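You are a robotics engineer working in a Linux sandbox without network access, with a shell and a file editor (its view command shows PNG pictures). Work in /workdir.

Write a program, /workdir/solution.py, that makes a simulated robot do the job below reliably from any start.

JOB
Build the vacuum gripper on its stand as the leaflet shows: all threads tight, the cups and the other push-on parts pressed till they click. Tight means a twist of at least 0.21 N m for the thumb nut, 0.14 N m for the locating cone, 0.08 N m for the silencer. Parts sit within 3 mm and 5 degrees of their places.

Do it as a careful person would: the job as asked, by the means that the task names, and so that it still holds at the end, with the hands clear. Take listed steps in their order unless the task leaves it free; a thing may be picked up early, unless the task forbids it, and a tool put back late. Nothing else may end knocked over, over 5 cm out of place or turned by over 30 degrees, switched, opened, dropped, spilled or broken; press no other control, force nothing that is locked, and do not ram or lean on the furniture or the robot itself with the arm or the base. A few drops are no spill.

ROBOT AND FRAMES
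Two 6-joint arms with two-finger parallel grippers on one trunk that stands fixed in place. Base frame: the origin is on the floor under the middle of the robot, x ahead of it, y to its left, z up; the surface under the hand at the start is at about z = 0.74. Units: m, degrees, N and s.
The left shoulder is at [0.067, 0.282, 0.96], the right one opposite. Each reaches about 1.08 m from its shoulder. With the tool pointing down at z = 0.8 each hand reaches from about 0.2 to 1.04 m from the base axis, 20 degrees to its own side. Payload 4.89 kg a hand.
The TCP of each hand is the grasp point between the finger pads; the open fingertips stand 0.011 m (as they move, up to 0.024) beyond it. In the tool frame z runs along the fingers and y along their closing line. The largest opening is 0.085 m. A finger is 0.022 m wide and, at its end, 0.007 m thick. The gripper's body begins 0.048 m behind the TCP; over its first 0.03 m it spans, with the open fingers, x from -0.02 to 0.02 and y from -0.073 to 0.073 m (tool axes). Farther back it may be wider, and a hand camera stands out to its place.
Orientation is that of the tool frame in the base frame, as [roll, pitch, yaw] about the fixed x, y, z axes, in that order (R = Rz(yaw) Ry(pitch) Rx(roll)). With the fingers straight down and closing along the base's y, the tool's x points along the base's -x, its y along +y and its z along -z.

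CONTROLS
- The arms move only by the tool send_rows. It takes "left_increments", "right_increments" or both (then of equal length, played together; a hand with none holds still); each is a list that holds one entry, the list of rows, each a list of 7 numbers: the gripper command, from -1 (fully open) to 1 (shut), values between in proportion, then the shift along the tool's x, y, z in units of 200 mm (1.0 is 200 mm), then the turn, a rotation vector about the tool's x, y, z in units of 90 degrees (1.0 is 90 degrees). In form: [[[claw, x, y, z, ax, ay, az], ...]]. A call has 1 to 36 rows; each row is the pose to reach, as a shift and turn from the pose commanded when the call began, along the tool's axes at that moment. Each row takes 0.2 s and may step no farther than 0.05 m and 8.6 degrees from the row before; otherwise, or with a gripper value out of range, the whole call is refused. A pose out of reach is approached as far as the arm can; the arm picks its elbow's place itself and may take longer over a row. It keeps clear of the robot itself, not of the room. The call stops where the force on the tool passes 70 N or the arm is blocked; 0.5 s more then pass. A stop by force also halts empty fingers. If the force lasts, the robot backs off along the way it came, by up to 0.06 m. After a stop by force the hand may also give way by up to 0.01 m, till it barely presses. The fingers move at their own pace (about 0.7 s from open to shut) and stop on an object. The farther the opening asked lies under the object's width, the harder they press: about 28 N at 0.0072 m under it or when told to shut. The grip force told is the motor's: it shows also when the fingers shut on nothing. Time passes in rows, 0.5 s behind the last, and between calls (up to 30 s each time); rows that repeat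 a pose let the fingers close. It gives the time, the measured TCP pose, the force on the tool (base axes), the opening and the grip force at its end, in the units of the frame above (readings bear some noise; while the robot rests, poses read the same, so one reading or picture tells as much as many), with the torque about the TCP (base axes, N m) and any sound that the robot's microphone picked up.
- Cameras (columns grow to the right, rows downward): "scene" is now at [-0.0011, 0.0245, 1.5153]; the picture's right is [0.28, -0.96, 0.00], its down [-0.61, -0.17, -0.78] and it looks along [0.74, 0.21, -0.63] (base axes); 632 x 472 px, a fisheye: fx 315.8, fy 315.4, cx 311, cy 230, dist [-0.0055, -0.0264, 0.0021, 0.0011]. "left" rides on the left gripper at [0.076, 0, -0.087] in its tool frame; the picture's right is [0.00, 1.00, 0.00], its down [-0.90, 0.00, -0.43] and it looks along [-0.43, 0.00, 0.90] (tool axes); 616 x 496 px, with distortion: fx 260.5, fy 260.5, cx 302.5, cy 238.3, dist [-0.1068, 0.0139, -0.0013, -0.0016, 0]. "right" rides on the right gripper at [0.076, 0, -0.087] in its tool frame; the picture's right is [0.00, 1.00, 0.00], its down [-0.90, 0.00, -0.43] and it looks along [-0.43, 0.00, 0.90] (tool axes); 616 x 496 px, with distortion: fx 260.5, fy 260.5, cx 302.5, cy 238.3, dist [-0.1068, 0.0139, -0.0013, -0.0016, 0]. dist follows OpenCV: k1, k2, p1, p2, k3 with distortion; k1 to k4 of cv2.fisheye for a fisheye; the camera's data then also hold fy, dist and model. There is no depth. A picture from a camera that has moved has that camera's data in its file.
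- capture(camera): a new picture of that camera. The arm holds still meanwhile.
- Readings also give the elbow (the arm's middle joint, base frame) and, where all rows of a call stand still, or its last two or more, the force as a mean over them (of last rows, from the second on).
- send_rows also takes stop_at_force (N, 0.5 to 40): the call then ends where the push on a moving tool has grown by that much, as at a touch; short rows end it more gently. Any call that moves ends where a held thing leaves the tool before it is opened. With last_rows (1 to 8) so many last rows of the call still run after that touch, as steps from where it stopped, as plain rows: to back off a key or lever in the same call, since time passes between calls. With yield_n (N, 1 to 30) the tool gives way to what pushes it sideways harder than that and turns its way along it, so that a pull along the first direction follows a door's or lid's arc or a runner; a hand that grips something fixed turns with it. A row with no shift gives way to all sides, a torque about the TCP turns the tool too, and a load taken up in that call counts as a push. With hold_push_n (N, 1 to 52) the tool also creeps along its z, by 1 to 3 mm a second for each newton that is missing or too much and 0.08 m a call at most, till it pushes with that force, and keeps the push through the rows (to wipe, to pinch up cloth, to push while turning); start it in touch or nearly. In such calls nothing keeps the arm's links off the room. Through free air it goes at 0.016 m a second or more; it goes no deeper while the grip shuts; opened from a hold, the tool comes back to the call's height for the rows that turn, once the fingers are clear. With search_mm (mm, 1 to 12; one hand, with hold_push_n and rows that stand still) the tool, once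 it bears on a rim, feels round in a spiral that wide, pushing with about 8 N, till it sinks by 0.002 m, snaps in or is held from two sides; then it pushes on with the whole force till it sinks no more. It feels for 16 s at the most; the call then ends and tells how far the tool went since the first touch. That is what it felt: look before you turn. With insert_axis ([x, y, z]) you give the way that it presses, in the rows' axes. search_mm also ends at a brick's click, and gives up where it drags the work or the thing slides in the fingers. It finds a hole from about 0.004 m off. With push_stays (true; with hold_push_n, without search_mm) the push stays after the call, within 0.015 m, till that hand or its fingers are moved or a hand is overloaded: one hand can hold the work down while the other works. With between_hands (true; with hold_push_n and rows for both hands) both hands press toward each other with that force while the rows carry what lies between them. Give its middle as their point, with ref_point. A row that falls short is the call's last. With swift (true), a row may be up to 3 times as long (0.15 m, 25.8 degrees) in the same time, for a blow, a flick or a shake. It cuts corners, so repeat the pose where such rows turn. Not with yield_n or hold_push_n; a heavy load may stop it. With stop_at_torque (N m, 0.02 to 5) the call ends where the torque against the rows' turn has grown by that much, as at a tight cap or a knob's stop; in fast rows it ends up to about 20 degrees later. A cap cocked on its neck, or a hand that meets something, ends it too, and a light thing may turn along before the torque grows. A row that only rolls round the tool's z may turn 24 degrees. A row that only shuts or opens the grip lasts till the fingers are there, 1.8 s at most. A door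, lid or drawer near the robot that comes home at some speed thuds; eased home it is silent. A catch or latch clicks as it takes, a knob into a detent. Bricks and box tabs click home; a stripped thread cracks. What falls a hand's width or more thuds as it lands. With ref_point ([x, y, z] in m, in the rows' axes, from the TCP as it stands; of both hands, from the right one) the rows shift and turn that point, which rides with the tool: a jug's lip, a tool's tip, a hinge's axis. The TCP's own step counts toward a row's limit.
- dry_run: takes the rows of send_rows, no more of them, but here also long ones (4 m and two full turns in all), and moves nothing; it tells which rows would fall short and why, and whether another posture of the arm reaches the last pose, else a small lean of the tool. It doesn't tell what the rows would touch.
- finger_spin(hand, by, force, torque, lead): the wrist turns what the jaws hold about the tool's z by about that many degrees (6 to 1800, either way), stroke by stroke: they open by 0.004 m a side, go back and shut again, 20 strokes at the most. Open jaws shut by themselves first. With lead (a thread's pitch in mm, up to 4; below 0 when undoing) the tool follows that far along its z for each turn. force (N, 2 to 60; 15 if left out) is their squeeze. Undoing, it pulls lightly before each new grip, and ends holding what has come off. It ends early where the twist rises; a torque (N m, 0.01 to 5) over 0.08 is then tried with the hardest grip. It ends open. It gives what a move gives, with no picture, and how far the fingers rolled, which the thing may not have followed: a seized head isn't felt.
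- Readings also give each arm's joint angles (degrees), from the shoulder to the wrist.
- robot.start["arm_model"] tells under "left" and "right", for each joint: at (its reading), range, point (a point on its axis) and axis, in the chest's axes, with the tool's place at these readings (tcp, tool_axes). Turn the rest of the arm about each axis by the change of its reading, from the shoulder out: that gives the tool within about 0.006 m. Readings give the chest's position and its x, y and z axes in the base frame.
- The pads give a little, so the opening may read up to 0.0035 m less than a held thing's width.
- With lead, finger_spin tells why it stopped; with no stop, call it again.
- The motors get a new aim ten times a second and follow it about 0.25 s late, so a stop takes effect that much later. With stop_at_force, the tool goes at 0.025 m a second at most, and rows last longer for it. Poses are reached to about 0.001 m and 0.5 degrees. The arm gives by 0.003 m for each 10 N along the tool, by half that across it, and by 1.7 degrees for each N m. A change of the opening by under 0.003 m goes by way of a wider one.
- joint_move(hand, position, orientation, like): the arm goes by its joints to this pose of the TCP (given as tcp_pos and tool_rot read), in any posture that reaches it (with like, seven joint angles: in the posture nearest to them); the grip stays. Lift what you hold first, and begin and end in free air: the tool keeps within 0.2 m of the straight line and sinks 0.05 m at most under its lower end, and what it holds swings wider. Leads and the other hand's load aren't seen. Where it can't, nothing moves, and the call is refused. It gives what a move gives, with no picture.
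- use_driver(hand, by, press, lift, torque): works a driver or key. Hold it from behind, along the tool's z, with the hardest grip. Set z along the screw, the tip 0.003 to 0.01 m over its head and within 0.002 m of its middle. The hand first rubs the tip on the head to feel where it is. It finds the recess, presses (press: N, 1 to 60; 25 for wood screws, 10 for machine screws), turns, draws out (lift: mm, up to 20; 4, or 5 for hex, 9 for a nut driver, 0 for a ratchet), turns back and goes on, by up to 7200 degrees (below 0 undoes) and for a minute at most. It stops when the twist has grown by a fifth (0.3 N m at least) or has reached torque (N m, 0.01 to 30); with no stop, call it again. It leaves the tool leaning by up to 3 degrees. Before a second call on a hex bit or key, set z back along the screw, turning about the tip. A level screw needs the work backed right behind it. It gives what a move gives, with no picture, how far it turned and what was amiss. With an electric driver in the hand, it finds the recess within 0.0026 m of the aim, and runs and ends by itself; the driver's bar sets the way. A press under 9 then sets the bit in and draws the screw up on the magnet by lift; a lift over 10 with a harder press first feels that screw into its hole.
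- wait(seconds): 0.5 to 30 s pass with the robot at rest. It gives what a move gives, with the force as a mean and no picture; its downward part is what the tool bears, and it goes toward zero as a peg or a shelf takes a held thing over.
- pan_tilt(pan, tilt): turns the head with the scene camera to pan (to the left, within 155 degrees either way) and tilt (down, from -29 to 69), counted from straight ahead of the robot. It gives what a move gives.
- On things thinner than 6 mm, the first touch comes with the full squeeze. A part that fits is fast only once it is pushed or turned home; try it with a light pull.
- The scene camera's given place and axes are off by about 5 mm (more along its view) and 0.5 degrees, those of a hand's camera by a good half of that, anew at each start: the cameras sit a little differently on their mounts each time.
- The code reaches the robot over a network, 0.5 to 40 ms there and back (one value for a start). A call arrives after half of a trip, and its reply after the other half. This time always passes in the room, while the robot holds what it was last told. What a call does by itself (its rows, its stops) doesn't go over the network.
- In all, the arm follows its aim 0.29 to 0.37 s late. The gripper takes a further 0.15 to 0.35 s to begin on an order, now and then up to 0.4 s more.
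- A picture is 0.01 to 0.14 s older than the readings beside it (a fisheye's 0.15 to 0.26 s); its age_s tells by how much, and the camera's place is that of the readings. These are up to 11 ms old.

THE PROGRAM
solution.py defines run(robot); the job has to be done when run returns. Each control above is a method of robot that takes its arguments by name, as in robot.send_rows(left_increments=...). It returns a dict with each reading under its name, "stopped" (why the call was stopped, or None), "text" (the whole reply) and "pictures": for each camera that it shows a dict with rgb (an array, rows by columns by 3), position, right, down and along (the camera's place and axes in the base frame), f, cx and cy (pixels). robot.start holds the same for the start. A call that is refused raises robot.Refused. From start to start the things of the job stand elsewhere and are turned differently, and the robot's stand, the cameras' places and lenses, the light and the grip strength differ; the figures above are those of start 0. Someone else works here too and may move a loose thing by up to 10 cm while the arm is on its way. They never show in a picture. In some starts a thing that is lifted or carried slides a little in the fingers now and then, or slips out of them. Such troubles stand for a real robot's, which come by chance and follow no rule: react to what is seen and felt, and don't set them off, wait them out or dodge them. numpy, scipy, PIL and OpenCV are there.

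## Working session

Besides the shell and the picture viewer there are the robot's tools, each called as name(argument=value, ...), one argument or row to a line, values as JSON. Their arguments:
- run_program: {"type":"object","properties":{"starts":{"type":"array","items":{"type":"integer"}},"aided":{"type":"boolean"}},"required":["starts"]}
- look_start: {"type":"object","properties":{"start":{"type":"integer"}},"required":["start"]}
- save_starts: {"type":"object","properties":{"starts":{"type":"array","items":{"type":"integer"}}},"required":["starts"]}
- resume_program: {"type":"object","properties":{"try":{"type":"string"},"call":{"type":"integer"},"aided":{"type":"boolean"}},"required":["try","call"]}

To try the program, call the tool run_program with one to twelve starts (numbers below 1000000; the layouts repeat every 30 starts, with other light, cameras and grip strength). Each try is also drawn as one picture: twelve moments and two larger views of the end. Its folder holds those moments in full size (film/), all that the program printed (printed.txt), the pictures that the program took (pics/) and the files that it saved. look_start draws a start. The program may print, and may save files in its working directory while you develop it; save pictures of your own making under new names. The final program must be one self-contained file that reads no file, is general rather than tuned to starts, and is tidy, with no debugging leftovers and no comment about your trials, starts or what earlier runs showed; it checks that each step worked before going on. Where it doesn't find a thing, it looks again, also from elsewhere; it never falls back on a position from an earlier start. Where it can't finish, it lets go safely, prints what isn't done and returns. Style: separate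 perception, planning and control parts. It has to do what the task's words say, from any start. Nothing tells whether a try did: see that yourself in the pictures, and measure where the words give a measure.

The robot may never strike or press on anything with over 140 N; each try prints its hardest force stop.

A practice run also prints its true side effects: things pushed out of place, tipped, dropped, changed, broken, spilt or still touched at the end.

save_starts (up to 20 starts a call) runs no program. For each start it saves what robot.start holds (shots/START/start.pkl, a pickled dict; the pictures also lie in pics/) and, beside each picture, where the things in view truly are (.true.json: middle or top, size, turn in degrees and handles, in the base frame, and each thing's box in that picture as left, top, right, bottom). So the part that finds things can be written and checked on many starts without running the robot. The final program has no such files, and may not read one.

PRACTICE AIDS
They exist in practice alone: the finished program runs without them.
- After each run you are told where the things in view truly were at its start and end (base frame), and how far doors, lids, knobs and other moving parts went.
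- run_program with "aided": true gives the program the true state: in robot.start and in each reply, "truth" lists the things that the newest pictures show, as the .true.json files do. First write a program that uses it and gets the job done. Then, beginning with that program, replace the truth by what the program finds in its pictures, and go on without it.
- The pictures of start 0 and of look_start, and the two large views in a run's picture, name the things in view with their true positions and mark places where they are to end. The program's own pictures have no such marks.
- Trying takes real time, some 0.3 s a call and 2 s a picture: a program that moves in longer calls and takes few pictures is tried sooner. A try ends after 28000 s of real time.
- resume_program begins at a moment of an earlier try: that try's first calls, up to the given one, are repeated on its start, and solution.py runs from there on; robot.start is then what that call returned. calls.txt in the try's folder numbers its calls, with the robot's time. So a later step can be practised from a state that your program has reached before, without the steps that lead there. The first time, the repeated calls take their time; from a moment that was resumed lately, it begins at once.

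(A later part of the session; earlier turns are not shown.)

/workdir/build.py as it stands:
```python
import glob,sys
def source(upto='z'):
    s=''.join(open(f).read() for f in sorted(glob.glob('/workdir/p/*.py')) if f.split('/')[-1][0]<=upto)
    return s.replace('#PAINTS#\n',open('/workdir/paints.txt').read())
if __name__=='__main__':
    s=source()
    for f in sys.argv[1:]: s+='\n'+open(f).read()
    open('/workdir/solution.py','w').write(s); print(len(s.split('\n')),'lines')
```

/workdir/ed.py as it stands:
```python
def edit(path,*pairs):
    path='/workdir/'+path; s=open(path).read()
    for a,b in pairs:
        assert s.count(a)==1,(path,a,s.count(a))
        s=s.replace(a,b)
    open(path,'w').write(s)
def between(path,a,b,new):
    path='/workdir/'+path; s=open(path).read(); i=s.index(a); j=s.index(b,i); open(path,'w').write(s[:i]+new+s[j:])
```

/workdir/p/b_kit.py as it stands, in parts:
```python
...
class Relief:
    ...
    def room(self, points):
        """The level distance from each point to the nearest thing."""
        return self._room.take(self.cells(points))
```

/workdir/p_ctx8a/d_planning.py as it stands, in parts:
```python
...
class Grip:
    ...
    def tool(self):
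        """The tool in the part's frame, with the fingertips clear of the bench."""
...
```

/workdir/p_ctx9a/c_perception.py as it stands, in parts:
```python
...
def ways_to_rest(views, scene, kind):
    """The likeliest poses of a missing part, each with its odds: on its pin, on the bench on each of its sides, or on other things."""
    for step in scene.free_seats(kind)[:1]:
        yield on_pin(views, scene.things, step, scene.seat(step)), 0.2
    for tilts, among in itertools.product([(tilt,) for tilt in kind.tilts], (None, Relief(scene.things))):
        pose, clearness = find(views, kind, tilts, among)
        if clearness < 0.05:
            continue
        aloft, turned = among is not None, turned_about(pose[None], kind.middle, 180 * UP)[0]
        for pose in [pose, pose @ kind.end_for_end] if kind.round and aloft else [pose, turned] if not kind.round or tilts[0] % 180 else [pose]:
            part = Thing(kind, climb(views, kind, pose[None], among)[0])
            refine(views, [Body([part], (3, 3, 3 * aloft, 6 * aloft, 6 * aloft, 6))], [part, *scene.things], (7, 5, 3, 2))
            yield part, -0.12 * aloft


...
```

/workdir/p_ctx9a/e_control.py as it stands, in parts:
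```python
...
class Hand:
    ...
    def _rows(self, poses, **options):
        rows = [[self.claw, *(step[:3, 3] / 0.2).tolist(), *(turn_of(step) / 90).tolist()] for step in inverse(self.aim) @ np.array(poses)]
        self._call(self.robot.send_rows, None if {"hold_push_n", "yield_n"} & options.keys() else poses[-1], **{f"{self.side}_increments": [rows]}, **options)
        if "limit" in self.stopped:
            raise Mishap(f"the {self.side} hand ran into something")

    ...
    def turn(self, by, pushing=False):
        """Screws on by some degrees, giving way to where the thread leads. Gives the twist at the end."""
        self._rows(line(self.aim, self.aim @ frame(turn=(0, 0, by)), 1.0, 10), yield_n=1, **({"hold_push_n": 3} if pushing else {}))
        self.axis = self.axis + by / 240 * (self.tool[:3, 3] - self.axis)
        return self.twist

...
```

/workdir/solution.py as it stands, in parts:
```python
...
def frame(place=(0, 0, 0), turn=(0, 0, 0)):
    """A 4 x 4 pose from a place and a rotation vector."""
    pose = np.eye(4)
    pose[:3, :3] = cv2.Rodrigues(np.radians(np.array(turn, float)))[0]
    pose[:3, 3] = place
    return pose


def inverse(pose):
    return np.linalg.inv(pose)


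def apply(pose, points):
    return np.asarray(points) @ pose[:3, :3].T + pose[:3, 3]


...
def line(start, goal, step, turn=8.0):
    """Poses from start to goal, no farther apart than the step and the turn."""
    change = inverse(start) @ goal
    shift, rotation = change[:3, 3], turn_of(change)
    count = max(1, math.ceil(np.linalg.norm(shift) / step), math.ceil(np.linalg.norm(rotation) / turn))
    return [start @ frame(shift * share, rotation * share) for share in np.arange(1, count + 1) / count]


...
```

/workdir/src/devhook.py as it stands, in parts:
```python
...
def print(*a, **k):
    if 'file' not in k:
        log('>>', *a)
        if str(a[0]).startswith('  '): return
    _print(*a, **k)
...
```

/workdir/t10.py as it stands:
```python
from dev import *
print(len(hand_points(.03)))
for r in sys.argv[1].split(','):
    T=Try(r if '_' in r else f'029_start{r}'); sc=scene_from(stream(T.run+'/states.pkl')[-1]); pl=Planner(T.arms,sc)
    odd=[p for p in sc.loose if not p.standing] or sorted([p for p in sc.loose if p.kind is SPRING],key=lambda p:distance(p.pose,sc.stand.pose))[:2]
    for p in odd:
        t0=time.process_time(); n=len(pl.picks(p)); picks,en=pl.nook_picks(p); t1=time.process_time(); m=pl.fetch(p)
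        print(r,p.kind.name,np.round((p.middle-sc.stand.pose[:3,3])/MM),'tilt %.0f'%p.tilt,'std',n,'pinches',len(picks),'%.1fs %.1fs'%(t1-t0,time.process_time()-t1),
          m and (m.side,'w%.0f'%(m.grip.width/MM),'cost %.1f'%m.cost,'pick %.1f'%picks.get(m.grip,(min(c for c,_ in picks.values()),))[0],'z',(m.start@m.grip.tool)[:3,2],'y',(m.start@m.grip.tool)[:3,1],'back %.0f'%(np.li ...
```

```bash
cd /workdir && cat > /tmp/e7.py <<'E'
from ed import *
edit('p/c_perception.py',('''            yield part, -0.12 * aloft
''','''            yield part, 0 if not aloft else -0.12 if among.room(part.hull).min() < 0.003 else -0.4
'''))
E
python /tmp/e7.py; sleep 200; wc -l o1.txt; grep -c STUCK o1.txt;  grep STUCK o1.txt | cut -c1-170; sed -i 's/029_start{r}/030_start{r}/' t10.py; /usr/bin/time -v python t10.py 88,94,87,89 2>&1 | grep -E "^[0-9]|Maximum res" | cut -c1-250
```

```text
43 o1.txt
12
79 left cone [ 23. 115.] 90 ['sweepl85(23,6)', 'sweepl2(19,-13)', 'sweepl2(-24,0)', 'sweepl85(-23,6)', 'sweepl2(24,0)', 'STUCK'] 30s
80 ejector [123. -28.] 90 ['sweepr2(6,-35)', 'sweepr2(2,-23)', 'sweepr2(-24,0)', 'sweepr2(-24,0)', 'sweepr85(20,12)', 'STUCK'] 23s
78 cup 2 on the left cross arm [ 22. 111.] 90 ['sweepl2(-24,0)', 'sweepl85(23,-6)', 'sweepl2(-23,4)', 'sweepr85(23,2)', 'sweepl85(0,-24)', 'STUCK'] 15s
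76 cup 1 on the left cross arm [111.  52.] 90 ['sweepl2(-22,-8)', 'sweepl2(-23,-6)', 'STUCK'] 8s
76 plug [121.   5.] 90 ['sweepl85(-12,33)', 'sweepl2(-12,20)', 'sweepl2(-24,0)', 'sweepl85(4,-23)', 'sweepl85(2,-23)', 'STUCK'] 14s
76 right thumb nut [ -10. -130.] 0 ['sweepl85(41,3)', 'sweepr85(10,21)', 'sweepr2(2,23)', 'sweepr2(-24,0)', 'STUCK'] 26s
80 plug [ 80. -37.] 90 ['STUCK'] 2s
81 filter [102. -28.] 180 ['STUCK'] 2s
78 spring 2 on the left cross arm [94. 32.] 90 ['sweepr2(-16,16)', 'sweepl2(-2,-23)', 'STUCK'] 6s
81 spring 2 on the right cross arm [  69. -118.] 90 ['STUCK'] 2s
80 silencer [  3. -98.] 180 ['STUCK'] 2s
77 left thumb nut [ 16. 101.] 90 ['STUCK'] 2s
```

```bash
cd /workdir && cat >> t10.py <<'E'
import resource; print('mem',resource.getrusage(resource.RUSAGE_SELF).ru_maxrss/1024)
E
python t10.py 88,94,87,89 2>&1 | cut -c1-250;  wc -l o1.txt; grep -c STUCK o1.txt
```

```text
2058
88 cross arm [ -0. -29.  67.] tilt 151 std 0 pinches 213 10.6s 9.5s ('left', 'w13', 'cost 11.7', 'pick 7.1', 'z', array([ 0.07, -0.87, -0.49]), 'y', array([ 0.  ,  0.49, -0.87]), 'back 32', 'to', 90)
94 cross arm [ -2. 135.  65.] tilt 157 std 0 pinches 171 10.5s 10.6s ('left', 'w13', 'cost 11.2', 'pick 6.7', 'z', array([ 0.1 , -0.92, -0.39]), 'y', array([-0.01, -0.39,  0.92]), 'back 32', 'to', 90)
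87 spring [-90.  95.   8.] tilt 90 std 0 pinches 24 0.8s 1.3s ('left', 'w23', 'cost 13.1', 'pick 6.8', 'z', array([ 0.73,  0.26, -0.64]), 'y', array([-0.34,  0.94, -0.  ]), 'back 56', 'to', 90)
89 spring [-98.  84.   8.] tilt 90 std 0 pinches 47 1.2s 1.7s ('left', 'w23', 'cost 13.2', 'pick 6.9', 'z', array([ 0.42,  0.47, -0.78]), 'y', array([ 0.75, -0.66,  0.  ]), 'back 48', 'to', 90)
mem 537.16796875
55 o1.txt
15
```

```bash
cd /workdir && cp -r p p_ctx9b; for f in runs/030_start8[579]/log.txt runs/028_*/log.txt; do if grep -q "pop off" $f; then echo "== $f"; grep -B9 "pop off" $f | cut -c1-230; fi; done
```

```text
== runs/030_start85/log.txt
 561  996.0     . l 1  [855.6  75.2 885.8] d[ 0.5 -0.2 12.3] f [-0.5, 0.5, -0.2] m -0.02 g 21.0 N 13.4
 562  996.8     . l 1  [855.5  75.1 885.5] d[ 0.3 -0.2 12. ] f [0.7, -0.3, -0.1] m -0.01 g 21.0 N 13.3
 563  997.6     . l 1  [855.4  74.6 885.1] d[-0.1 -0.4 11.6] f [-0.5, -0.5, 0.8] m 0.01 g 21.0 N 13.6
 564  998.4     . l 1  [855.2  75.9 885.1] d[ 0.   0.6 11.6] f [0.9, 0.4, -0.1] m -0.01 g 21.0 N 13.8
 565 1001.7     . l 24 {'stop_at_force': 3.0} [854.8  75.4 878. ] d[-0.4  0.1  4.5] f [-0.9, 0.4, 0.6] m 0.04 g 21.0 N 13.3 stopped in row 14 (left hand): F
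 565 1001.7   screw
 566 1004.1     . l 8 {'yield_n': 1} [855.2  75.4 877.9] d[0.  0.2 4.4] f [0.8, 0.1, 0.6] m -0.01 g 21.0 N 13.5
 567 1006.3     . l 8 {'yield_n': 1} [855.6  75.2 877.8] d[ 0.5 -0.1  4.3] f [-2.7, -0.3, -2.1] m 0.01 g 21.0 N 12.8
 568 1008.6     . l 8 {'yield_n': 1} [856.1  75.1 877.9] d[ 0.5 -0.4  4.4] f [-3.4, 0.8, -2.7] m 0.04 g 21.0 N 13.2 heard: pop
 568 1008.6 >> Taking stock again, because a part was heard to pop off.
== runs/030_start87/log.txt
 464  845.2     . l 8  [854.3 175.3 912.5] d[-0.  -0.5 40.4] f [-0.3, -0.3, -0.7] m 0.02 g 21.0 N 13.5
 466  846.2   load moved [-0.4  0.2 -0.3] [-0.1 -0.7  0. ] truth-belief [ 1.1 -0.8] foot 1 yaw 103.0/143.3 tilt 0 | host truth-belief [0.2 0.2] foot 0 yaw -91.0/-90.5 tilt 0
 467  848.7     . l 7 {'stop_at_force': 3.0} [854.8 175.4 886.3] d[ 0.4  0.2 13.9] f [0.0, -0.8, -0.2] m -0.02 g 21.0 N 13.6
 468  849.5     . l 1  [855.7 175.5 884.2] d[ 1.3  0.2 11.8] f [0.3, -0.7, 0.4] m 0.01 g 21.0 N 13.4
 469  850.3     . l 1  [854.2 175.4 884.6] d[ 0.1 -0.1 12.2] f [-1.0, 0.3, 0.7] m 0.04 g 21.0 N 13.6
 470  853.9     . l 24 {'stop_at_force': 3.0} [853.8 176.  876.6] d[-0.3  0.5  4.2] f [0.2, -0.1, -0.1] m 0.03 g 21.0 N 13.7 stopped in row 15 (left hand): F
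 470  853.9   screw
 471  856.1     . l 8 {'yield_n': 1} [855.7 176.7 876.4] d[0.5 1.1 4. ] f [1.6, -0.3, 0.0] m 0.02 g 21.0 N 13.9
 472  858.5     . l 9 {'yield_n': 1} [855.8 175.3 876.2] d[0.3 0.4 3.8] f [1.3, -3.6, -0.5] m 0.04 g 21.0 N 13.5 heard: pop
 472  858.5 >> Taking stock again, because a part was heard to pop off.
== runs/030_start89/log.txt
1319 2355.0   close moved [-0.   0.2 -0. ] truth-belief [ 0.3 -0.7] foot -0 yaw 9.0/51.3 tilt 0
1320 2358.3     . l 10 {'yield_n': 1} [ 757.4 -103.6  775.6]  f [0.5, -1.1, 0.8] m 0.01 g 20.6 N 15.2
1320 2358.3   mate
1321 2363.3     . l 20  [855.9  76.7 914. ] d[ 0.7  0.9 40. ] f [0.3, 0.3, -0.2] m -0.01 g 20.6 N 15.4
1323 2364.4   load moved [-0.5  0.3 -0.3] [-0.1 -0.9 -0. ] truth-belief [ 0.4 -0.5] foot 1 yaw 91.0/133.3 tilt 0 | host truth-belief [-0.1 -0.1] foot 0 yaw -91.0/-90.2 tilt 0
1324 2367.0     . l 7 {'stop_at_force': 3.0} [855.9  75.1 886.9] d[ 0.8 -0.2 12.6] f [-0.2, 0.0, 0.2] m 0.0 g 20.6 N 15.6
1325 2367.9     . l 1  [855.  75. 886.] d[-0.1 -0.3 11.7] f [0.7, -0.7, -1.3] m 0.01 g 20.6 N 15.8
1326 2370.7     . l 24 {'stop_at_force': 3.0} [854.5  75.3 881.9] d[-0.6  0.   7.6] f [-0.7, 0.0, -0.1] m -0.02 g 20.6 N 15.1 stopped in row 12 (left hand): F
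1327 2372.7     . l 17 {'stop_at_force': 3.0} [854.6  75.4 878.5] d[-0.6  0.2  4.2] f [0.8, 1.1, 0.8] m 0.0 g 20.6 N 15.9 heard: pop stopped in row 7 (left hand): F
1327 2372.7 >> Taking stock again, because a part was heard to pop off.
== runs/028_start76/log.txt
1022 1825.2     . l 1  [854.9  75.4 885. ] d[-0.7  0.  11.9] f [0.6, 0.0, -0.5] m -0.01 g 20.5 N 16.6
1023 1826.2     . l 1  [855.4  74.7 884.9] d[ 0.  -0.7 11.8] f [0.0, 0.3, 0.0] m -0.03 g 20.5 N 16.5
1024 1827.1     . l 1  [855.3  74.9 885.7] d[-0.1 -0.5 12.6] f [-0.1, -0.2, 0.3] m 0.0 g 20.5 N 16.5
1025 1828.0     . l 1  [856.6  76.5 885.6] d[ 1.2  1.1 12.5] f [-1.3, 0.2, 0.3] m 0.0 g 20.5 N 17.0
1026 1829.0     . l 1  [855.5  75.1 884.6] d[ 0.1 -0.3 11.5] f [0.8, -0.2, 0.8] m -0.02 g 20.5 N 16.7
1027 1832.3     . l 24 {'stop_at_force': 3.0} [854.5  75.8 877.1] d[-1.   0.4  4. ] f [0.1, 0.4, 0.1] m 0.03 g 20.5 N 16.6 stopped in row 14 (left hand): F
1027 1832.3   screw
1028 1834.6     . l 8 {'yield_n': 1} [855.2  75.9 876.7] d[-0.1  0.8  3.6] f [3.0, -1.8, -1.1] m 0.01 g 20.9 N 16.5
1029 1837.0     . l 8 {'yield_n': 1} [853.5  76.5 878.4] d[-1.   0.5  5.4] f [0.4, 1.3, 0.3] m 0.0 g 20.9 N 17.2 heard: pop
1029 1837.0 >> Taking stock again, because a part was heard to pop off.
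== runs/028_start78/log.txt
 704 1219.9     . r 7 {'stop_at_force': 3.0} [853.3 -22.7 885.3] d[-0.3  1.9 13.6] f [-0.9, 0.1, -0.2] m -0.02 g 20.1 N 13.2
 705 1220.7     . r 1  [853.3 -23.8 883.3] d[-0.3  0.5 11.6] f [0.8, 0.1, -0.9] m -0.03 g 20.1 N 12.9
 706 1221.5     . r 1  [853.1 -24.9 884.5] d[-0.5 -0.6 12.8] f [0.0, 0.8, -0.2] m 0.06 g 20.1 N 13.5
 707 1222.5     . r 1  [853.1 -24.1 883.3] d[-0.3  0.4 11.6] f [-0.2, -0.5, -0.7] m 0.01 g 20.1 N 13.3
 708 1223.3     . r 1  [854.1 -23.6 882.9] d[ 0.4  0.9 11.2] f [-0.7, -0.5, 0.1] m 0.0 g 20.1 N 13.7
 709 1224.1     . r 1  [853.2 -24.  885.6] d[-0.2  0.2 14. ] f [-0.1, 0.9, -0.1] m -0.02 g 20.1 N 13.0
 710 1227.8     . r 24 {'stop_at_force': 3.0} [853.5 -24.4 876. ] d[ 0.  -0.1  4.3] f [0.4, 3.0, 0.7] m 0.03 g 20.1 N 13.2 stopped in row 16 (right hand): F
 710 1227.8   screw
 711 1230.1     . r 8 {'yield_n': 1} [854.6 -23.9 877.1] d[-0.3 -0.5  5.4] f [0.4, 3.7, 1.4] m 0.01 g 20.1 N 13.2 heard: pop
 711 1230.1 >> Taking stock again, because a part was heard to pop off.
== runs/028_start81/log.txt
1160 2024.6     . l 1  [855.9  75.7 876.7]  f [-0.1, 0.5, 0.7] m -0.01 g 30.0 N 0.0
1161 2029.3     . l 20  [855.5  75.1 877. ]  f [0.0, 0.3, 0.1] m 0.0 g 30.0 N 0.0
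1162 2033.4     . l 17  [855.6  74.8 877.1]  f [0.0, 0.1, -0.6] m -0.01 g 30.0 N 0.0
1163 2034.2     . l 1  [855.6  75.  877. ]  f [0.3, 0.4, 0.2] m -0.04 g 30.0 N 0.1
1164 2035.1     . l 1  [855.6  75.  877. ]  f [-1.0, -0.1, -0.4] m 0.03 g 30.0 N 0.1
1165 2036.0     . l 1  [854.6  75.9 876.1]  f [0.0, 0.9, 0.6] m 0.01 g 30.0 N 0.1
1166 2036.9     . l 1  [854.3  75.1 877.2]  f [0.2, -0.2, -0.2] m -0.02 g 30.0 N 0.0
1167 2037.7     . l 1  [855.7  75.6 876.4]  f [0.8, 0.3, -0.9] m -0.02 g 30.0 N 0.1
1168 2040.8     . l 10 {'yield_n': 1} [855.6  75.5 876.3]  f [-0.2, -0.4, -0.1] m -0.03 g 20.8 N 13.6 heard: pop
1168 2040.8 >> Taking stock again, because a part was heard to pop off.
```

```bash
cd /workdir && cat > /tmp/e8.py <<'E'
from ed import *
edit('p/e_control.py',('''        self._rows(line(self.aim, self.aim @ frame(turn=(0, 0, by)), 1.0, 10), yield_n=1, **({"hold_push_n": 3} if pushing else {}))
        self.axis = self.axis + by / 240 * (self.tool[:3, 3] - self.axis)
''','''        pivot = frame(apply(self.hold, self.part.kind.middle) * (1, 1, 0) if self.part else (0, 0, 0))
        turns = line(pivot, pivot @ frame(turn=(0, 0, by)), 1.0, 10)
        self._rows(self.aim @ turns @ inverse(pivot), yield_n=1, **({"hold_push_n": 3} if pushing else {}))
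        self.axis = self.axis + by / 240 * ((self.tool @ pivot)[:3, 3] - self.axis)
'''))
E
python /tmp/e8.py; python - <<'E'
import numpy as np
a=np.eye(4); print((a@[a,a]@a).shape)
E
python build.py src/devhook.py && python -c "import solution" && python -m pyflakes solution.py 2>/dev/null | head
```

```text
(2, 4, 4)
2292 lines
```

run_program(
  starts=[100,101,102,103,104,105,106,107,108,109,110,111],
)

```text
start 100: the program ran to its end; ended at 1576 s after 907 calls; force stops 0; side effects: none; picture: runs/031_start100/film.png
truly, at the start (base frame, m): gripper beam middle [0.862, 0.174, 0.766], turned 176.0 degrees; cross arm middle [0.913, 0.293, 0.766], turned -88.0 degrees; coil spring middle [0.647, -0.223, 0.752], turned 84.0 degrees; coil spring middle [0.681, -0.168, 0.752], turned 16.0 degrees; cross arm middle [0.842, 0.464, 0.766], turned -26.0 degrees; coil spring middle [0.743, -0.013, 0.752], turned -51.0 degrees; coil spring middle [0.776, -0.498, 0.752], turned 117.0 degrees; thumb nut middle [0.912, -0.413, 0.75], turned 128.0 degrees; locating cone middle [0.984, -0.058, 0.775], turned -20.0 degrees; bellows cup middle [0.819, -0.378, 0.755], turned -60.0 degrees; bellows cup middle [0.922, -0.234, 0.755], turned -25.0 degrees; thumb nut middle [1.035, -0.503, 0.75], turned 76.0 degrees; locating cone middle [0.694, -0.545, 0.775], turned -92.0 degrees; bellows cup middle [0.698, -0.381, 0.755], turned 44.0 degrees; bellows cup middle [0.931, -0.49, 0.755], turned 35.0 degrees; vacuum ejector middle [0.758, -0.202, 0.759], turned -100.0 degrees
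truly, at the end (base frame, m): gripper beam middle [0.855, -0.05, 0.811], turned -91.0 degrees; cross arm middle [0.854, -0.138, 0.837], turned -91.0 degrees; coil spring middle [0.948, 0.036, 0.843], turned 104.0 degrees; coil spring middle [0.762, -0.137, 0.843], turned 77.0 degrees; cross arm middle [0.857, 0.038, 0.837], turned -91.0 degrees; coil spring middle [0.946, -0.139, 0.843], turned -73.0 degrees; coil spring middle [0.764, 0.039, 0.843], turned 155.0 degrees; locating cone middle [0.853, -0.194, 0.846], turned -115.0 degrees; bellows cup middle [0.946, -0.139, 0.87], turned -34.0 degrees; bellows cup middle [0.762, -0.137, 0.87], turned -108.0 degrees; thumb nut middle [0.856, 0.038, 0.835], turned -133.0 degrees; locating cone middle [0.857, 0.094, 0.846], turned 119.0 degrees; bellows cup middle [0.949, 0.036, 0.87], turned 78.0 degrees; bellows cup middle [0.765, 0.039, 0.87], turned 70.0 degrees; vacuum ejector middle [0.855, -0.05, 0.83], turned -90.0 degrees; silencer middle [0.855, -0.025, 0.859], turned 91.0 degrees
The gripper is built.

start 101: the program ran to its end; ended at 1707 s after 940 calls; force stops 0; side effects: none; picture: runs/031_start101/film.png
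truly, at the start (base frame, m): gripper beam middle [0.869, 0.243, 0.766], turned -1.0 degrees; cross arm middle [0.885, 0.378, 0.766], turned 100.0 degrees; coil spring middle [0.986, 0.049, 0.752], turned 103.0 degrees; coil spring middle [0.676, 0.268, 0.752], turned 128.0 degrees; cross arm middle [0.823, 0.536, 0.766], turned -64.0 degrees; coil spring middle [0.744, 0.115, 0.752], turned -165.0 degrees; coil spring middle [0.833, -0.254, 0.752], turned 135.0 degrees; thumb nut middle [0.879, -0.132, 0.75], turned 12.0 degrees; locating cone middle [0.833, -0.21, 0.775], turned -75.0 degrees; bellows cup middle [0.954, -0.277, 0.755], turned 21.0 degrees; bellows cup middle [0.681, -0.139, 0.755], turned 172.0 degrees; thumb nut middle [0.733, 0.067, 0.75], turned -169.0 degrees; locating cone middle [0.9, -0.408, 0.775], turned 2.0 degrees; bellows cup middle [0.701, -0.529, 0.755], turned 151.0 degrees; bellows cup middle [0.948, -0.515, 0.755], turned -127.0 degrees; vacuum ejector middle [0.979, -0.031, 0.759], turned 164.0 degrees
truly, at the end (base frame, m): gripper beam middle [0.855, 0.05, 0.811], turned -90.0 degrees; cross arm middle [0.854, -0.038, 0.837], turned 90.0 degrees; coil spring middle [0.947, -0.038, 0.843], turned 106.0 degrees; cross arm middle [0.855, 0.138, 0.837], turned -90.0 degrees; coil spring middle [0.763, -0.038, 0.843], turned -149.0 degrees; coil spring middle [0.947, 0.138, 0.843], turned 164.0 degrees; thumb nut middle [0.854, -0.038, 0.835], turned -146.0 degrees; locating cone middle [0.854, -0.094, 0.846], turned 63.0 degrees; bellows cup middle [0.946, -0.038, 0.87], turned 34.0 degrees; bellows cup middle [0.762, -0.037, 0.87], turned 177.0 degrees; thumb nut middle [0.855, 0.138, 0.835], turned -66.0 degrees; locating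 cone middle [0.855, 0.194, 0.846], turned 162.0 degrees; bellows cup middle [0.763, 0.139, 0.87], turned -157.0 degrees; bellows cup middle [0.947, 0.138, 0.87], turned -79.0 degrees; vacuum ejector middle [0.855, 0.05, 0.83], turned -90.0 degrees; silencer middle [0.855, 0.075, 0.859], turned -50.0 degrees
The gripper is built.

start 102: the program ran to its end; ended at 1716 s after 941 calls; force stops 0; side effects: none; picture: runs/031_start102/film.png
truly, at the start (base frame, m): gripper beam middle [0.862, 0.199, 0.766], turned 155.0 degrees; cross arm middle [0.86, 0.357, 0.766], turned -90.0 degrees; coil spring middle [0.658, -0.112, 0.752], turned -46.0 degrees; coil spring middle [0.723, 0.046, 0.752], turned -11.0 degrees; cross arm middle [0.824, 0.508, 0.766], turned -44.0 degrees; coil spring middle [0.653, 0.104, 0.752], turned 36.0 degrees; coil spring middle [0.717, -0.129, 0.752], turned 157.0 degrees; thumb nut middle [0.836, -0.463, 0.75], turned 110.0 degrees; locating cone middle [1.062, -0.456, 0.775], turned -125.0 degrees; bellows cup middle [0.967, -0.347, 0.755], turned 60.0 degrees; bellows cup middle [0.732, -0.058, 0.755], turned 125.0 degrees; thumb nut middle [0.765, -0.577, 0.75], turned -93.0 degrees; locating cone middle [0.871, -0.309, 0.775], turned -109.0 degrees; bellows cup middle [0.838, -0.38, 0.755], turned -137.0 degrees; bellows cup middle [0.76, -0.511, 0.755], turned -73.0 degrees; vacuum ejector middle [0.916, -0.154, 0.759], turned 4.0 degrees
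truly, at the end (base frame, m): gripper beam middle [0.855, 0.0, 0.811], turned -91.0 degrees; cross arm middle [0.854, -0.088, 0.837], turned -90.0 degrees; coil spring middle [0.946, -0.088, 0.843], turned -24.0 degrees; cross arm middle [0.855, 0.088, 0.837], turned -90.0 degrees; coil spring middle [0.947, 0.088, 0.843], turned 43.0 degrees; coil spring middle [0.762, -0.087, 0.843], turned 157.0 degrees; thumb nut middle [0.854, -0.088, 0.835], turned -113.0 degrees; locating cone middle [0.856, 0.144, 0.846], turned 70.0 degrees; bellows cup middle [0.946, -0.088, 0.87], turned 80.0 degrees; bellows cup middle [0.762, -0.087, 0.87], turned 123.0 degrees; thumb nut middle [0.856, 0.088, 0.835], turned 69.0 degrees; locating cone middle [0.853, -0.144, 0.846], turned 36.0 degrees; bellows cup middle [0.947, 0.088, 0.87], turned -102.0 degrees; bellows cup middle [0.763, 0.089, 0.87], turned -26.0 degrees; vacuum ejector middle [0.855, 0.0, 0.83], turned -91.0 degrees; silencer middle [0.855, 0.025, 0.859], turned -44.0 degrees
The gripper is built.

start 103: the program ran to its end; ended at 2011 s after 1132 calls; force stops 0; side effects: none; picture: runs/031_start103/film.png
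truly, at the start (base frame, m): gripper beam middle [0.856, 0.328, 0.766], turned -4.0 degrees; cross arm middle [0.732, 0.476, 0.766], turned 79.0 degrees; coil spring middle [0.736, 0.018, 0.752], turned 79.0 degrees; coil spring middle [0.733, -0.161, 0.752], turned -81.0 degrees; cross arm middle [0.756, 0.585, 0.766], turned -75.0 degrees; coil spring middle [0.681, 0.049, 0.752], turned 167.0 degrees; coil spring middle [0.861, 0.194, 0.752], turned -94.0 degrees; thumb nut middle [0.95, 0.207, 0.75], turned -170.0 degrees; locating cone middle [0.882, -0.053, 0.775], turned 62.0 degrees; bellows cup middle [0.701, -0.077, 0.755], turned -179.0 degrees; bellows cup middle [0.865, -0.118, 0.755], turned -159.0 degrees; thumb nut middle [0.943, -0.042, 0.75], turned -18.0 degrees; locating cone middle [0.946, -0.217, 0.775], turned -18.0 degrees; bellows cup middle [0.706, -0.297, 0.755], turned 125.0 degrees; bellows cup middle [0.832, -0.228, 0.755], turned -99.0 degrees; vacuum ejector middle [0.981, 0.029, 0.759], turned -166.0 degrees
truly, at the end (base frame, m): gripper beam middle [0.855, 0.1, 0.811], turned -90.0 degrees; cross arm middle [0.854, 0.013, 0.837], turned 90.0 degrees; coil spring middle [0.947, 0.187, 0.843], turned 97.0 degrees; cross arm middle [0.855, 0.188, 0.837], turned -90.0 degrees; coil spring middle [0.762, 0.012, 0.843], turned 160.0 degrees; coil spring middle [0.945, 0.013, 0.843], turned -24.0 degrees; thumb nut middle [0.855, 0.188, 0.835], turned -51.0 degrees; locating cone middle [0.854, -0.044, 0.846], turned -166.0 degrees; bellows cup middle [0.762, 0.013, 0.87], turned -172.0 degrees; bellows cup middle [0.946, 0.013, 0.87], turned -174.0 degrees; thumb nut middle [0.854, 0.012, 0.835], turned 153.0 degrees; locating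 cone middle [0.855, 0.244, 0.846], turned 151.0 degrees; bellows cup middle [0.947, 0.188, 0.87], turned 158.0 degrees; bellows cup middle [0.763, 0.188, 0.87], turned -64.0 degrees; vacuum ejector middle [0.855, 0.1, 0.83], turned -90.0 degrees; silencer middle [0.855, 0.125, 0.859], turned 37.0 degrees
Taking stock again, because the ejector has left the fingers.
The gripper is built.

start 104: the program ran to its end; ended at 1841 s after 1022 calls; force stops 0; side effects: none; picture: runs/031_start104/film.png
truly, at the start (base frame, m): gripper beam middle [0.825, 0.245, 0.766], turned 0.0 degrees; cross arm middle [0.914, 0.119, 0.766], turned -107.0 degrees; coil spring middle [0.72, 0.06, 0.752], turned 94.0 degrees; coil spring middle [0.809, -0.301, 0.752], turned 20.0 degrees; cross arm middle [0.835, 0.464, 0.766], turned 48.0 degrees; coil spring middle [0.678, 0.09, 0.752], turned -81.0 degrees; coil spring middle [0.73, -0.377, 0.752], turned 170.0 degrees; thumb nut middle [0.7, -0.511, 0.75], turned -117.0 degrees; locating cone middle [0.859, -0.125, 0.775], turned -52.0 degrees; bellows cup middle [0.837, -0.584, 0.755], turned -169.0 degrees; bellows cup middle [0.946, -0.179, 0.755], turned -114.0 degrees; thumb nut middle [0.75, -0.104, 0.75], turned -133.0 degrees; locating cone middle [0.918, -0.325, 0.775], turned -26.0 degrees; bellows cup middle [0.658, -0.228, 0.755], turned -149.0 degrees; bellows cup middle [0.852, -0.473, 0.755], turned -124.0 degrees; vacuum ejector middle [1.051, -0.359, 0.759], turned 179.0 degrees
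truly, at the end (base frame, m): gripper beam middle [0.855, 0.0, 0.811], turned -90.0 degrees; cross arm middle [0.855, -0.089, 0.837], turned -90.0 degrees; coil spring middle [0.763, -0.089, 0.843], turned 33.0 degrees; coil spring middle [0.947, -0.089, 0.843], turned 37.0 degrees; cross arm middle [0.855, 0.088, 0.837], turned 90.0 degrees; coil spring middle [0.947, 0.088, 0.843], turned -73.0 degrees; coil spring middle [0.763, 0.088, 0.843], turned -155.0 degrees; thumb nut middle [0.856, 0.088, 0.835], turned 83.0 degrees; locating cone middle [0.856, 0.144, 0.846], turned 126.0 degrees; bellows cup middle [0.763, 0.088, 0.87], turned -122.0 degrees; bellows cup middle [0.947, -0.089, 0.87], turned -174.0 degrees; thumb nut middle [0.854, -0.088, 0.835], turned -3.0 degrees; locating cone middle [0.854, -0.144, 0.846], turned 112.0 degrees; bellows cup middle [0.763, -0.088, 0.87], turned -138.0 degrees; bellows cup middle [0.947, 0.087, 0.87], turned -77.0 degrees; vacuum ejector middle [0.855, 0.0, 0.83], turned -90.0 degrees
Taking stock again, because a part was heard to pop off.
The gripper is built.

start 105: the program ran to its end; ended at 2378 s after 1341 calls; force stops 0; side effects: none; picture: runs/031_start105/film.png
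truly, at the start (base frame, m): gripper beam middle [0.871, 0.224, 0.766], turned 143.0 degrees; cross arm middle [0.906, 0.428, 0.766], turned -91.0 degrees; coil spring middle [0.71, -0.084, 0.752], turned -168.0 degrees; coil spring middle [0.788, -0.102, 0.752], turned 158.0 degrees; cross arm middle [0.92, 0.567, 0.766], turned -134.0 degrees; coil spring middle [0.716, -0.148, 0.752], turned 172.0 degrees; coil spring middle [0.924, -0.109, 0.752], turned 172.0 degrees; thumb nut middle [1.077, -0.401, 0.75], turned -38.0 degrees; locating cone middle [0.855, -0.343, 0.775], turned -89.0 degrees; bellows cup middle [0.745, -0.011, 0.755], turned -172.0 degrees; bellows cup middle [0.694, -0.544, 0.755], turned 26.0 degrees; thumb nut middle [0.818, -0.193, 0.75], turned -41.0 degrees; locating cone middle [0.956, -0.252, 0.775], turned 126.0 degrees; bellows cup middle [0.913, -0.446, 0.755], turned 63.0 degrees; bellows cup middle [0.767, -0.397, 0.755], turned 154.0 degrees; vacuum ejector middle [0.771, -0.249, 0.759], turned -171.0 degrees
truly, at the end (base frame, m): gripper beam middle [0.855, 0.05, 0.811], turned -90.0 degrees; cross arm middle [0.854, -0.038, 0.837], turned -90.0 degrees; coil spring middle [0.763, -0.037, 0.843], turned -102.0 degrees; coil spring middle [0.763, 0.138, 0.843], turned 135.0 degrees; cross arm middle [0.855, 0.138, 0.837], turned -90.0 degrees; coil spring middle [0.946, 0.138, 0.843], turned -168.0 degrees; coil spring middle [0.946, -0.039, 0.843], turned 85.0 degrees; thumb nut middle [0.855, 0.138, 0.835], turned 147.0 degrees; locating cone middle [0.855, 0.194, 0.846], turned 48.0 degrees; bellows cup middle [0.762, -0.037, 0.87], turned -167.0 degrees; bellows cup middle [0.947, 0.138, 0.87], turned 83.0 degrees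; thumb nut middle [0.854, -0.038, 0.835], turned 84.0 degrees; locating cone middle [0.854, -0.094, 0.846], turned -94.0 degrees; bellows cup middle [0.763, 0.139, 0.87], turned 101.0 degrees; bellows cup middle [0.946, -0.038, 0.87], turned 175.0 degrees; vacuum ejector middle [0.855, 0.05, 0.83], turned -90.0 degrees
Taking stock again, because the cross arm has left the fingers.
Taking stock again, because the silencer has left the fingers.
Taking stock again, because the cone has left the fingers.
The gripper is built.

start 106: the program ran to its end; ended at 1791 s after 1027 calls; force stops 0; side effects: none; picture: runs/031_start106/film.png
truly, at the start (base frame, m): gripper beam middle [0.816, 0.298, 0.766], turned 4.0 degrees; cross arm middle [0.825, 0.407, 0.766], turned -90.0 degrees; coil spring middle [0.846, 0.162, 0.752], turned 23.0 degrees; coil spring middle [0.678, -0.069, 0.752], turned 143.0 degrees; cross arm middle [0.757, 0.52, 0.766], turned -51.0 degrees; coil spring middle [0.79, -0.115, 0.752], turned -39.0 degrees; coil spring middle [0.807, 0.191, 0.752], turned -98.0 degrees; thumb nut middle [1.002, 0.086, 0.75], turned 61.0 degrees; locating cone middle [0.866, -0.109, 0.775], turned -152.0 degrees; bellows cup middle [0.764, -0.173, 0.755], turned -5.0 degrees; bellows cup middle [0.695, 0.14, 0.755], turned 80.0 degrees; thumb nut middle [0.886, -0.332, 0.75], turned 61.0 degrees; locating cone middle [0.716, -0.384, 0.775], turned -123.0 degrees; bellows cup middle [0.889, -0.172, 0.755], turned -147.0 degrees; bellows cup middle [0.7, -0.446, 0.755], turned 33.0 degrees; vacuum ejector middle [0.818, -0.328, 0.759], turned -86.0 degrees
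truly, at the end (base frame, m): gripper beam middle [0.855, 0.05, 0.811], turned -91.0 degrees; cross arm middle [0.853, -0.038, 0.837], turned -90.0 degrees; coil spring middle [0.946, 0.138, 0.843], turned 159.0 degrees; cross arm middle [0.855, 0.138, 0.837], turned -90.0 degrees; coil spring middle [0.761, -0.038, 0.843], turned -64.0 degrees; coil spring middle [0.945, -0.038, 0.843], turned -72.0 degrees; thumb nut middle [0.854, -0.038, 0.835], turned 155.0 degrees; locating cone middle [0.853, -0.094, 0.846], turned -25.0 degrees; bellows cup middle [0.761, -0.038, 0.87], turned 4.0 degrees; bellows cup middle [0.947, 0.138, 0.87], turned 72.0 degrees; thumb nut middle [0.856, 0.138, 0.835], turned -124.0 degrees; locating cone middle [0.856, 0.194, 0.846], turned 48.0 degrees; bellows cup middle [0.945, -0.038, 0.87], turned -169.0 degrees; bellows cup middle [0.763, 0.139, 0.87], turned 78.0 degrees; vacuum ejector middle [0.855, 0.05, 0.83], turned -90.0 degrees; silencer middle [0.855, 0.075, 0.859], turned -35.0 degrees
Taking stock again, because the fingers did not close on the part as they should.
The gripper is built.

start 107: the program ran to its end; ended at 3321 s after 1897 calls; force stops 0; side effects: none; picture: runs/031_start107/film.png
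truly, at the start (base frame, m): gripper beam middle [0.962, 0.237, 0.766], turned 95.0 degrees; cross arm middle [0.714, 0.187, 0.766], turned 160.0 degrees; coil spring middle [0.848, -0.147, 0.752], turned 52.0 degrees; coil spring middle [0.648, 0.037, 0.752], turned 66.0 degrees; cross arm middle [0.869, 0.491, 0.766], turned 59.0 degrees; coil spring middle [0.76, -0.086, 0.752], turned 8.0 degrees; coil spring middle [0.703, 0.051, 0.752], turned -112.0 degrees; thumb nut middle [0.874, -0.067, 0.75], turned 155.0 degrees; locating cone middle [0.728, -0.453, 0.775], turned 14.0 degrees; bellows cup middle [0.701, -0.2, 0.755], turned -18.0 degrees; bellows cup middle [0.949, -0.157, 0.755], turned -13.0 degrees; thumb nut middle [0.891, -0.501, 0.75], turned -152.0 degrees; locating cone middle [0.908, -0.272, 0.775], turned 24.0 degrees; bellows cup middle [0.671, -0.3, 0.755], turned -85.0 degrees; bellows cup middle [1.013, -0.101, 0.755], turned 87.0 degrees; vacuum ejector middle [0.829, -0.358, 0.759], turned 68.0 degrees
truly, at the end (base frame, m): gripper beam middle [0.855, 0.05, 0.811], turned -90.0 degrees; cross arm middle [0.855, -0.038, 0.837], turned 89.0 degrees; coil spring middle [0.946, -0.039, 0.843], turned 2.0 degrees; cross arm middle [0.855, 0.138, 0.837], turned 90.0 degrees; coil spring middle [0.763, -0.038, 0.843], turned -50.0 degrees; coil spring middle [0.948, 0.138, 0.843], turned -100.0 degrees; thumb nut middle [0.855, -0.038, 0.835], turned -121.0 degrees; locating cone middle [0.855, 0.194, 0.846], turned 22.0 degrees; bellows cup middle [0.763, -0.037, 0.87], turned -9.0 degrees; bellows cup middle [0.947, 0.138, 0.87], turned 72.0 degrees; thumb nut middle [0.855, 0.138, 0.835], turned 15.0 degrees; locating cone middle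 [0.854, -0.094, 0.846], turned 169.0 degrees; bellows cup middle [0.763, 0.138, 0.87], turned -51.0 degrees; bellows cup middle [0.947, -0.039, 0.87], turned 50.0 degrees; vacuum ejector middle [0.855, 0.05, 0.83], turned -90.0 degrees; silencer middle [0.855, 0.075, 0.859], turned -132.0 degrees
Taking stock again, because the cross arm has left the fingers.
Taking stock again, because the silencer has left the fingers.
Taking stock again, because a part was heard to pop off.
Taking stock again, because the cone has left the fingers.
Taking stock again, because the cup has left the fingers.
The gripper is built.

start 108: the program ran to its end; ended at 2595 s after 1435 calls; force stops 0; side effects: none; picture: runs/031_start108/film.png
truly, at the start (base frame, m): gripper beam middle [0.848, 0.124, 0.766], turned -4.0 degrees; cross arm middle [0.884, 0.294, 0.766], turned -109.0 degrees; coil spring middle [0.659, 0.334, 0.752], turned -123.0 degrees; coil spring middle [0.717, -0.023, 0.752], turned -49.0 degrees; cross arm middle [0.853, 0.391, 0.766], turned 97.0 degrees; coil spring middle [0.709, -0.115, 0.752], turned -86.0 degrees; coil spring middle [0.754, -0.103, 0.752], turned 8.0 degrees; thumb nut middle [0.932, -0.32, 0.75], turned 64.0 degrees; locating cone middle [0.926, -0.384, 0.775], turned 122.0 degrees; bellows cup middle [0.814, -0.651, 0.755], turned 25.0 degrees; bellows cup middle [0.953, -0.006, 0.755], turned -159.0 degrees; thumb nut middle [0.699, -0.234, 0.75], turned -66.0 degrees; locating cone middle [0.777, -0.32, 0.775], turned -36.0 degrees; bellows cup middle [0.696, -0.329, 0.755], turned 82.0 degrees; bellows cup middle [1.076, -0.475, 0.755], turned -154.0 degrees; vacuum ejector middle [0.845, -0.207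, 0.759], turned -5.0 degrees
truly, at the end (base frame, m): gripper beam middle [0.855, -0.05, 0.811], turned -90.0 degrees; cross arm middle [0.855, -0.137, 0.837], turned -90.0 degrees; coil spring middle [0.946, 0.038, 0.843], turned -145.0 degrees; coil spring middle [0.764, 0.038, 0.843], turned 112.0 degrees; cross arm middle [0.855, 0.038, 0.837], turned 90.0 degrees; coil spring middle [0.763, -0.139, 0.843], turned -89.0 degrees; coil spring middle [0.947, -0.137, 0.843], turned 25.0 degrees; thumb nut middle [0.855, 0.038, 0.835], turned -175.0 degrees; locating cone middle [0.855, 0.094, 0.846], turned -53.0 degrees; bellows cup middle [0.947, 0.038, 0.87], turned 81.0 degrees; bellows cup middle [0.763, 0.038, 0.87], turned -145.0 degrees; thumb nut middle [0.854, -0.138, 0.835], turned 48.0 degrees; locating cone middle [0.854, -0.194, 0.846], turned -176.0 degrees; bellows cup middle [0.763, -0.138, 0.87], turned 111.0 degrees; bellows cup middle [0.947, -0.137, 0.87], turned -132.0 degrees; vacuum ejector middle [0.855, -0.05, 0.83], turned -90.0 degrees
Taking stock again, because the cone has left the fingers.
Taking stock again, because the spring has left the fingers.
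Taking stock again, because the fingers did not close on the part as they should.
Taking stock again, because the cup has left the fingers.
The gripper is built.

start 109: the program ran to its end; ended at 2250 s after 1275 calls; force stops 0; side effects: none; picture: runs/031_start109/film.png
truly, at the start (base frame, m): gripper beam middle [0.873, 0.297, 0.766], turned -19.0 degrees; cross arm middle [0.945, 0.561, 0.766], turned -86.0 degrees; coil spring middle [0.695, -0.022, 0.752], turned 99.0 degrees; coil spring middle [0.871, 0.13, 0.752], turned 136.0 degrees; cross arm middle [0.727, 0.444, 0.766], turned -87.0 degrees; coil spring middle [0.674, 0.144, 0.752], turned 75.0 degrees; coil spring middle [0.673, 0.031, 0.752], turned 12.0 degrees; thumb nut middle [0.934, -0.499, 0.75], turned -143.0 degrees; locating cone middle [0.687, -0.221, 0.775], turned -89.0 degrees; bellows cup middle [0.879, -0.203, 0.755], turned 1.0 degrees; bellows cup middle [0.695, 0.095, 0.755], turned 3.0 degrees; thumb nut middle [0.958, -0.02, 0.75], turned 121.0 degrees; locating cone middle [0.779, -0.381, 0.775], turned 172.0 degrees; bellows cup middle [0.678, -0.295, 0.755], turned -1.0 degrees; bellows cup middle [0.95, -0.162, 0.755], turned 133.0 degrees; vacuum ejector middle [0.894, -0.379, 0.759], turned -48.0 degrees
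truly, at the end (base frame, m): gripper beam middle [0.855, 0.05, 0.811], turned -90.0 degrees; cross arm middle [0.856, 0.138, 0.837], turned -90.0 degrees; coil spring middle [0.946, -0.038, 0.843], turned -31.0 degrees; cross arm middle [0.855, -0.038, 0.837], turned -90.0 degrees; coil spring middle [0.949, 0.139, 0.843], turned 102.0 degrees; coil spring middle [0.763, -0.037, 0.843], turned 61.0 degrees; thumb nut middle [0.856, 0.138, 0.835], turned 4.0 degrees; locating cone middle [0.854, -0.094, 0.846], turned 42.0 degrees; bellows cup middle [0.764, 0.138, 0.87], turned 21.0 degrees; bellows cup middle [0.763, -0.037, 0.87], turned -3.0 degrees; thumb nut middle [0.855, -0.038, 0.835], turned -105.0 degrees; locating cone middle [0.856, 0.194, 0.846], turned -9.0 degrees; bellows cup middle [0.948, 0.138, 0.87], turned 23.0 degrees; bellows cup middle [0.947, -0.038, 0.87], turned 143.0 degrees; vacuum ejector middle [0.855, 0.05, 0.83], turned -90.0 degrees; silencer middle [0.855, 0.075, 0.859], turned -174.0 degrees
Taking stock again, because the spring has left the fingers.
The gripper is built.

start 110: the program ran to its end; ended at 1695 s after 915 calls; force stops 0; side effects: none; picture: runs/031_start110/film.png
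truly, at the start (base frame, m): gripper beam middle [0.879, 0.12, 0.766], turned 178.0 degrees; cross arm middle [0.808, 0.263, 0.766], turned 97.0 degrees; coil spring middle [0.866, -0.226, 0.752], turned 70.0 degrees; coil spring middle [0.68, 0.062, 0.752], turned 65.0 degrees; cross arm middle [0.935, 0.435, 0.766], turned 89.0 degrees; coil spring middle [0.74, -0.066, 0.752], turned -9.0 degrees; coil spring middle [0.698, -0.077, 0.752], turned 79.0 degrees; thumb nut middle [0.74, -0.379, 0.75], turned -85.0 degrees; locating cone middle [0.734, -0.46, 0.775], turned -74.0 degrees; bellows cup middle [0.835, -0.539, 0.755], turned 127.0 degrees; bellows cup middle [0.985, -0.431, 0.755], turned -119.0 degrees; thumb nut middle [0.675, -0.244, 0.75], turned 100.0 degrees; locating cone middle [1.031, -0.323, 0.775], turned 51.0 degrees; bellows cup middle [0.742, -0.598, 0.755], turned 102.0 degrees; bellows cup middle [0.835, -0.401, 0.755], turned 86.0 degrees; vacuum ejector middle [0.882, -0.287, 0.759], turned 20.0 degrees
truly, at the end (base frame, m): gripper beam middle [0.855, -0.05, 0.811], turned -91.0 degrees; cross arm middle [0.854, -0.137, 0.837], turned 89.0 degrees; coil spring middle [0.763, 0.04, 0.843], turned 156.0 degrees; coil spring middle [0.948, 0.037, 0.843], turned 70.0 degrees; cross arm middle [0.855, 0.038, 0.837], turned 89.0 degrees; coil spring middle [0.762, -0.136, 0.843], turned -21.0 degrees; coil spring middle [0.946, -0.139, 0.843], turned 65.0 degrees; thumb nut middle [0.856, 0.038, 0.835], turned 105.0 degrees; locating cone middle [0.856, 0.094, 0.846], turned 121.0 degrees; bellows cup middle [0.947, 0.037, 0.87], turned 170.0 degrees; bellows cup middle [0.946, -0.138, 0.87], turned -88.0 degrees; thumb nut middle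 [0.854, -0.138, 0.835], turned -151.0 degrees; locating cone middle [0.854, -0.194, 0.846], turned -169.0 degrees; bellows cup middle [0.763, 0.039, 0.87], turned 149.0 degrees; bellows cup middle [0.762, -0.136, 0.87], turned 106.0 degrees; vacuum ejector middle [0.855, -0.05, 0.83], turned -91.0 degrees
The gripper is built.

start 111: the program ran to its end; ended at 2024 s after 1162 calls; force stops 0; side effects: none; picture: runs/031_start111/film.png
truly, at the start (base frame, m): gripper beam middle [0.839, 0.266, 0.766], turned 107.0 degrees; cross arm middle [0.823, 0.565, 0.766], turned -116.0 degrees; coil spring middle [0.697, -0.058, 0.752], turned -65.0 degrees; coil spring middle [0.828, -0.049, 0.752], turned -174.0 degrees; cross arm middle [0.825, 0.467, 0.766], turned -90.0 degrees; coil spring middle [0.682, -0.148, 0.752], turned 143.0 degrees; coil spring middle [0.718, -0.195, 0.752], turned 142.0 degrees; thumb nut middle [0.969, 0.004, 0.75], turned -164.0 degrees; locating cone middle [0.977, -0.082, 0.775], turned 79.0 degrees; bellows cup middle [0.865, -0.095, 0.755], turned 168.0 degrees; bellows cup middle [0.759, -0.457, 0.755], turned -79.0 degrees; thumb nut middle [0.781, -0.208, 0.75], turned -102.0 degrees; locating cone middle [0.839, -0.306, 0.775], turned -79.0 degrees; bellows cup middle [0.754, -0.265, 0.755], turned 49.0 degrees; bellows cup middle [0.872, -0.495, 0.755], turned 118.0 degrees; vacuum ejector middle [0.866, -0.181, 0.759], turned 47.0 degrees
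truly, at the end (base frame, m): gripper beam middle [0.855, 0.05, 0.811], turned -91.0 degrees; cross arm middle [0.857, 0.138, 0.837], turned -91.0 degrees; coil spring middle [0.761, -0.036, 0.843], turned -70.0 degrees; coil spring middle [0.946, -0.038, 0.843], turned -101.0 degrees; cross arm middle [0.853, -0.038, 0.837], turned -91.0 degrees; coil spring middle [0.949, 0.137, 0.843], turned 170.0 degrees; thumb nut middle [0.854, -0.038, 0.835], turned -25.0 degrees; locating cone middle [0.853, -0.094, 0.846], turned 174.0 degrees; bellows cup middle [0.945, -0.039, 0.87], turned 171.0 degrees; bellows cup middle [0.765, 0.14, 0.87], turned -35.0 degrees; thumb nut middle [0.856, 0.138, 0.835], turned 10.0 degrees; locating cone middle [0.857, 0.194, 0.846], turned 112.0 degrees; bellows cup middle [0.761, -0.036, 0.87], turned 63.0 degrees; bellows cup middle [0.949, 0.137, 0.87], turned 168.0 degrees; vacuum ejector middle [0.855, 0.05, 0.83], turned -91.0 degrees; silencer middle [0.855, 0.075, 0.859], turned 168.0 degrees
Taking stock again, because the cross arm has left the fingers.
The gripper is built.
```

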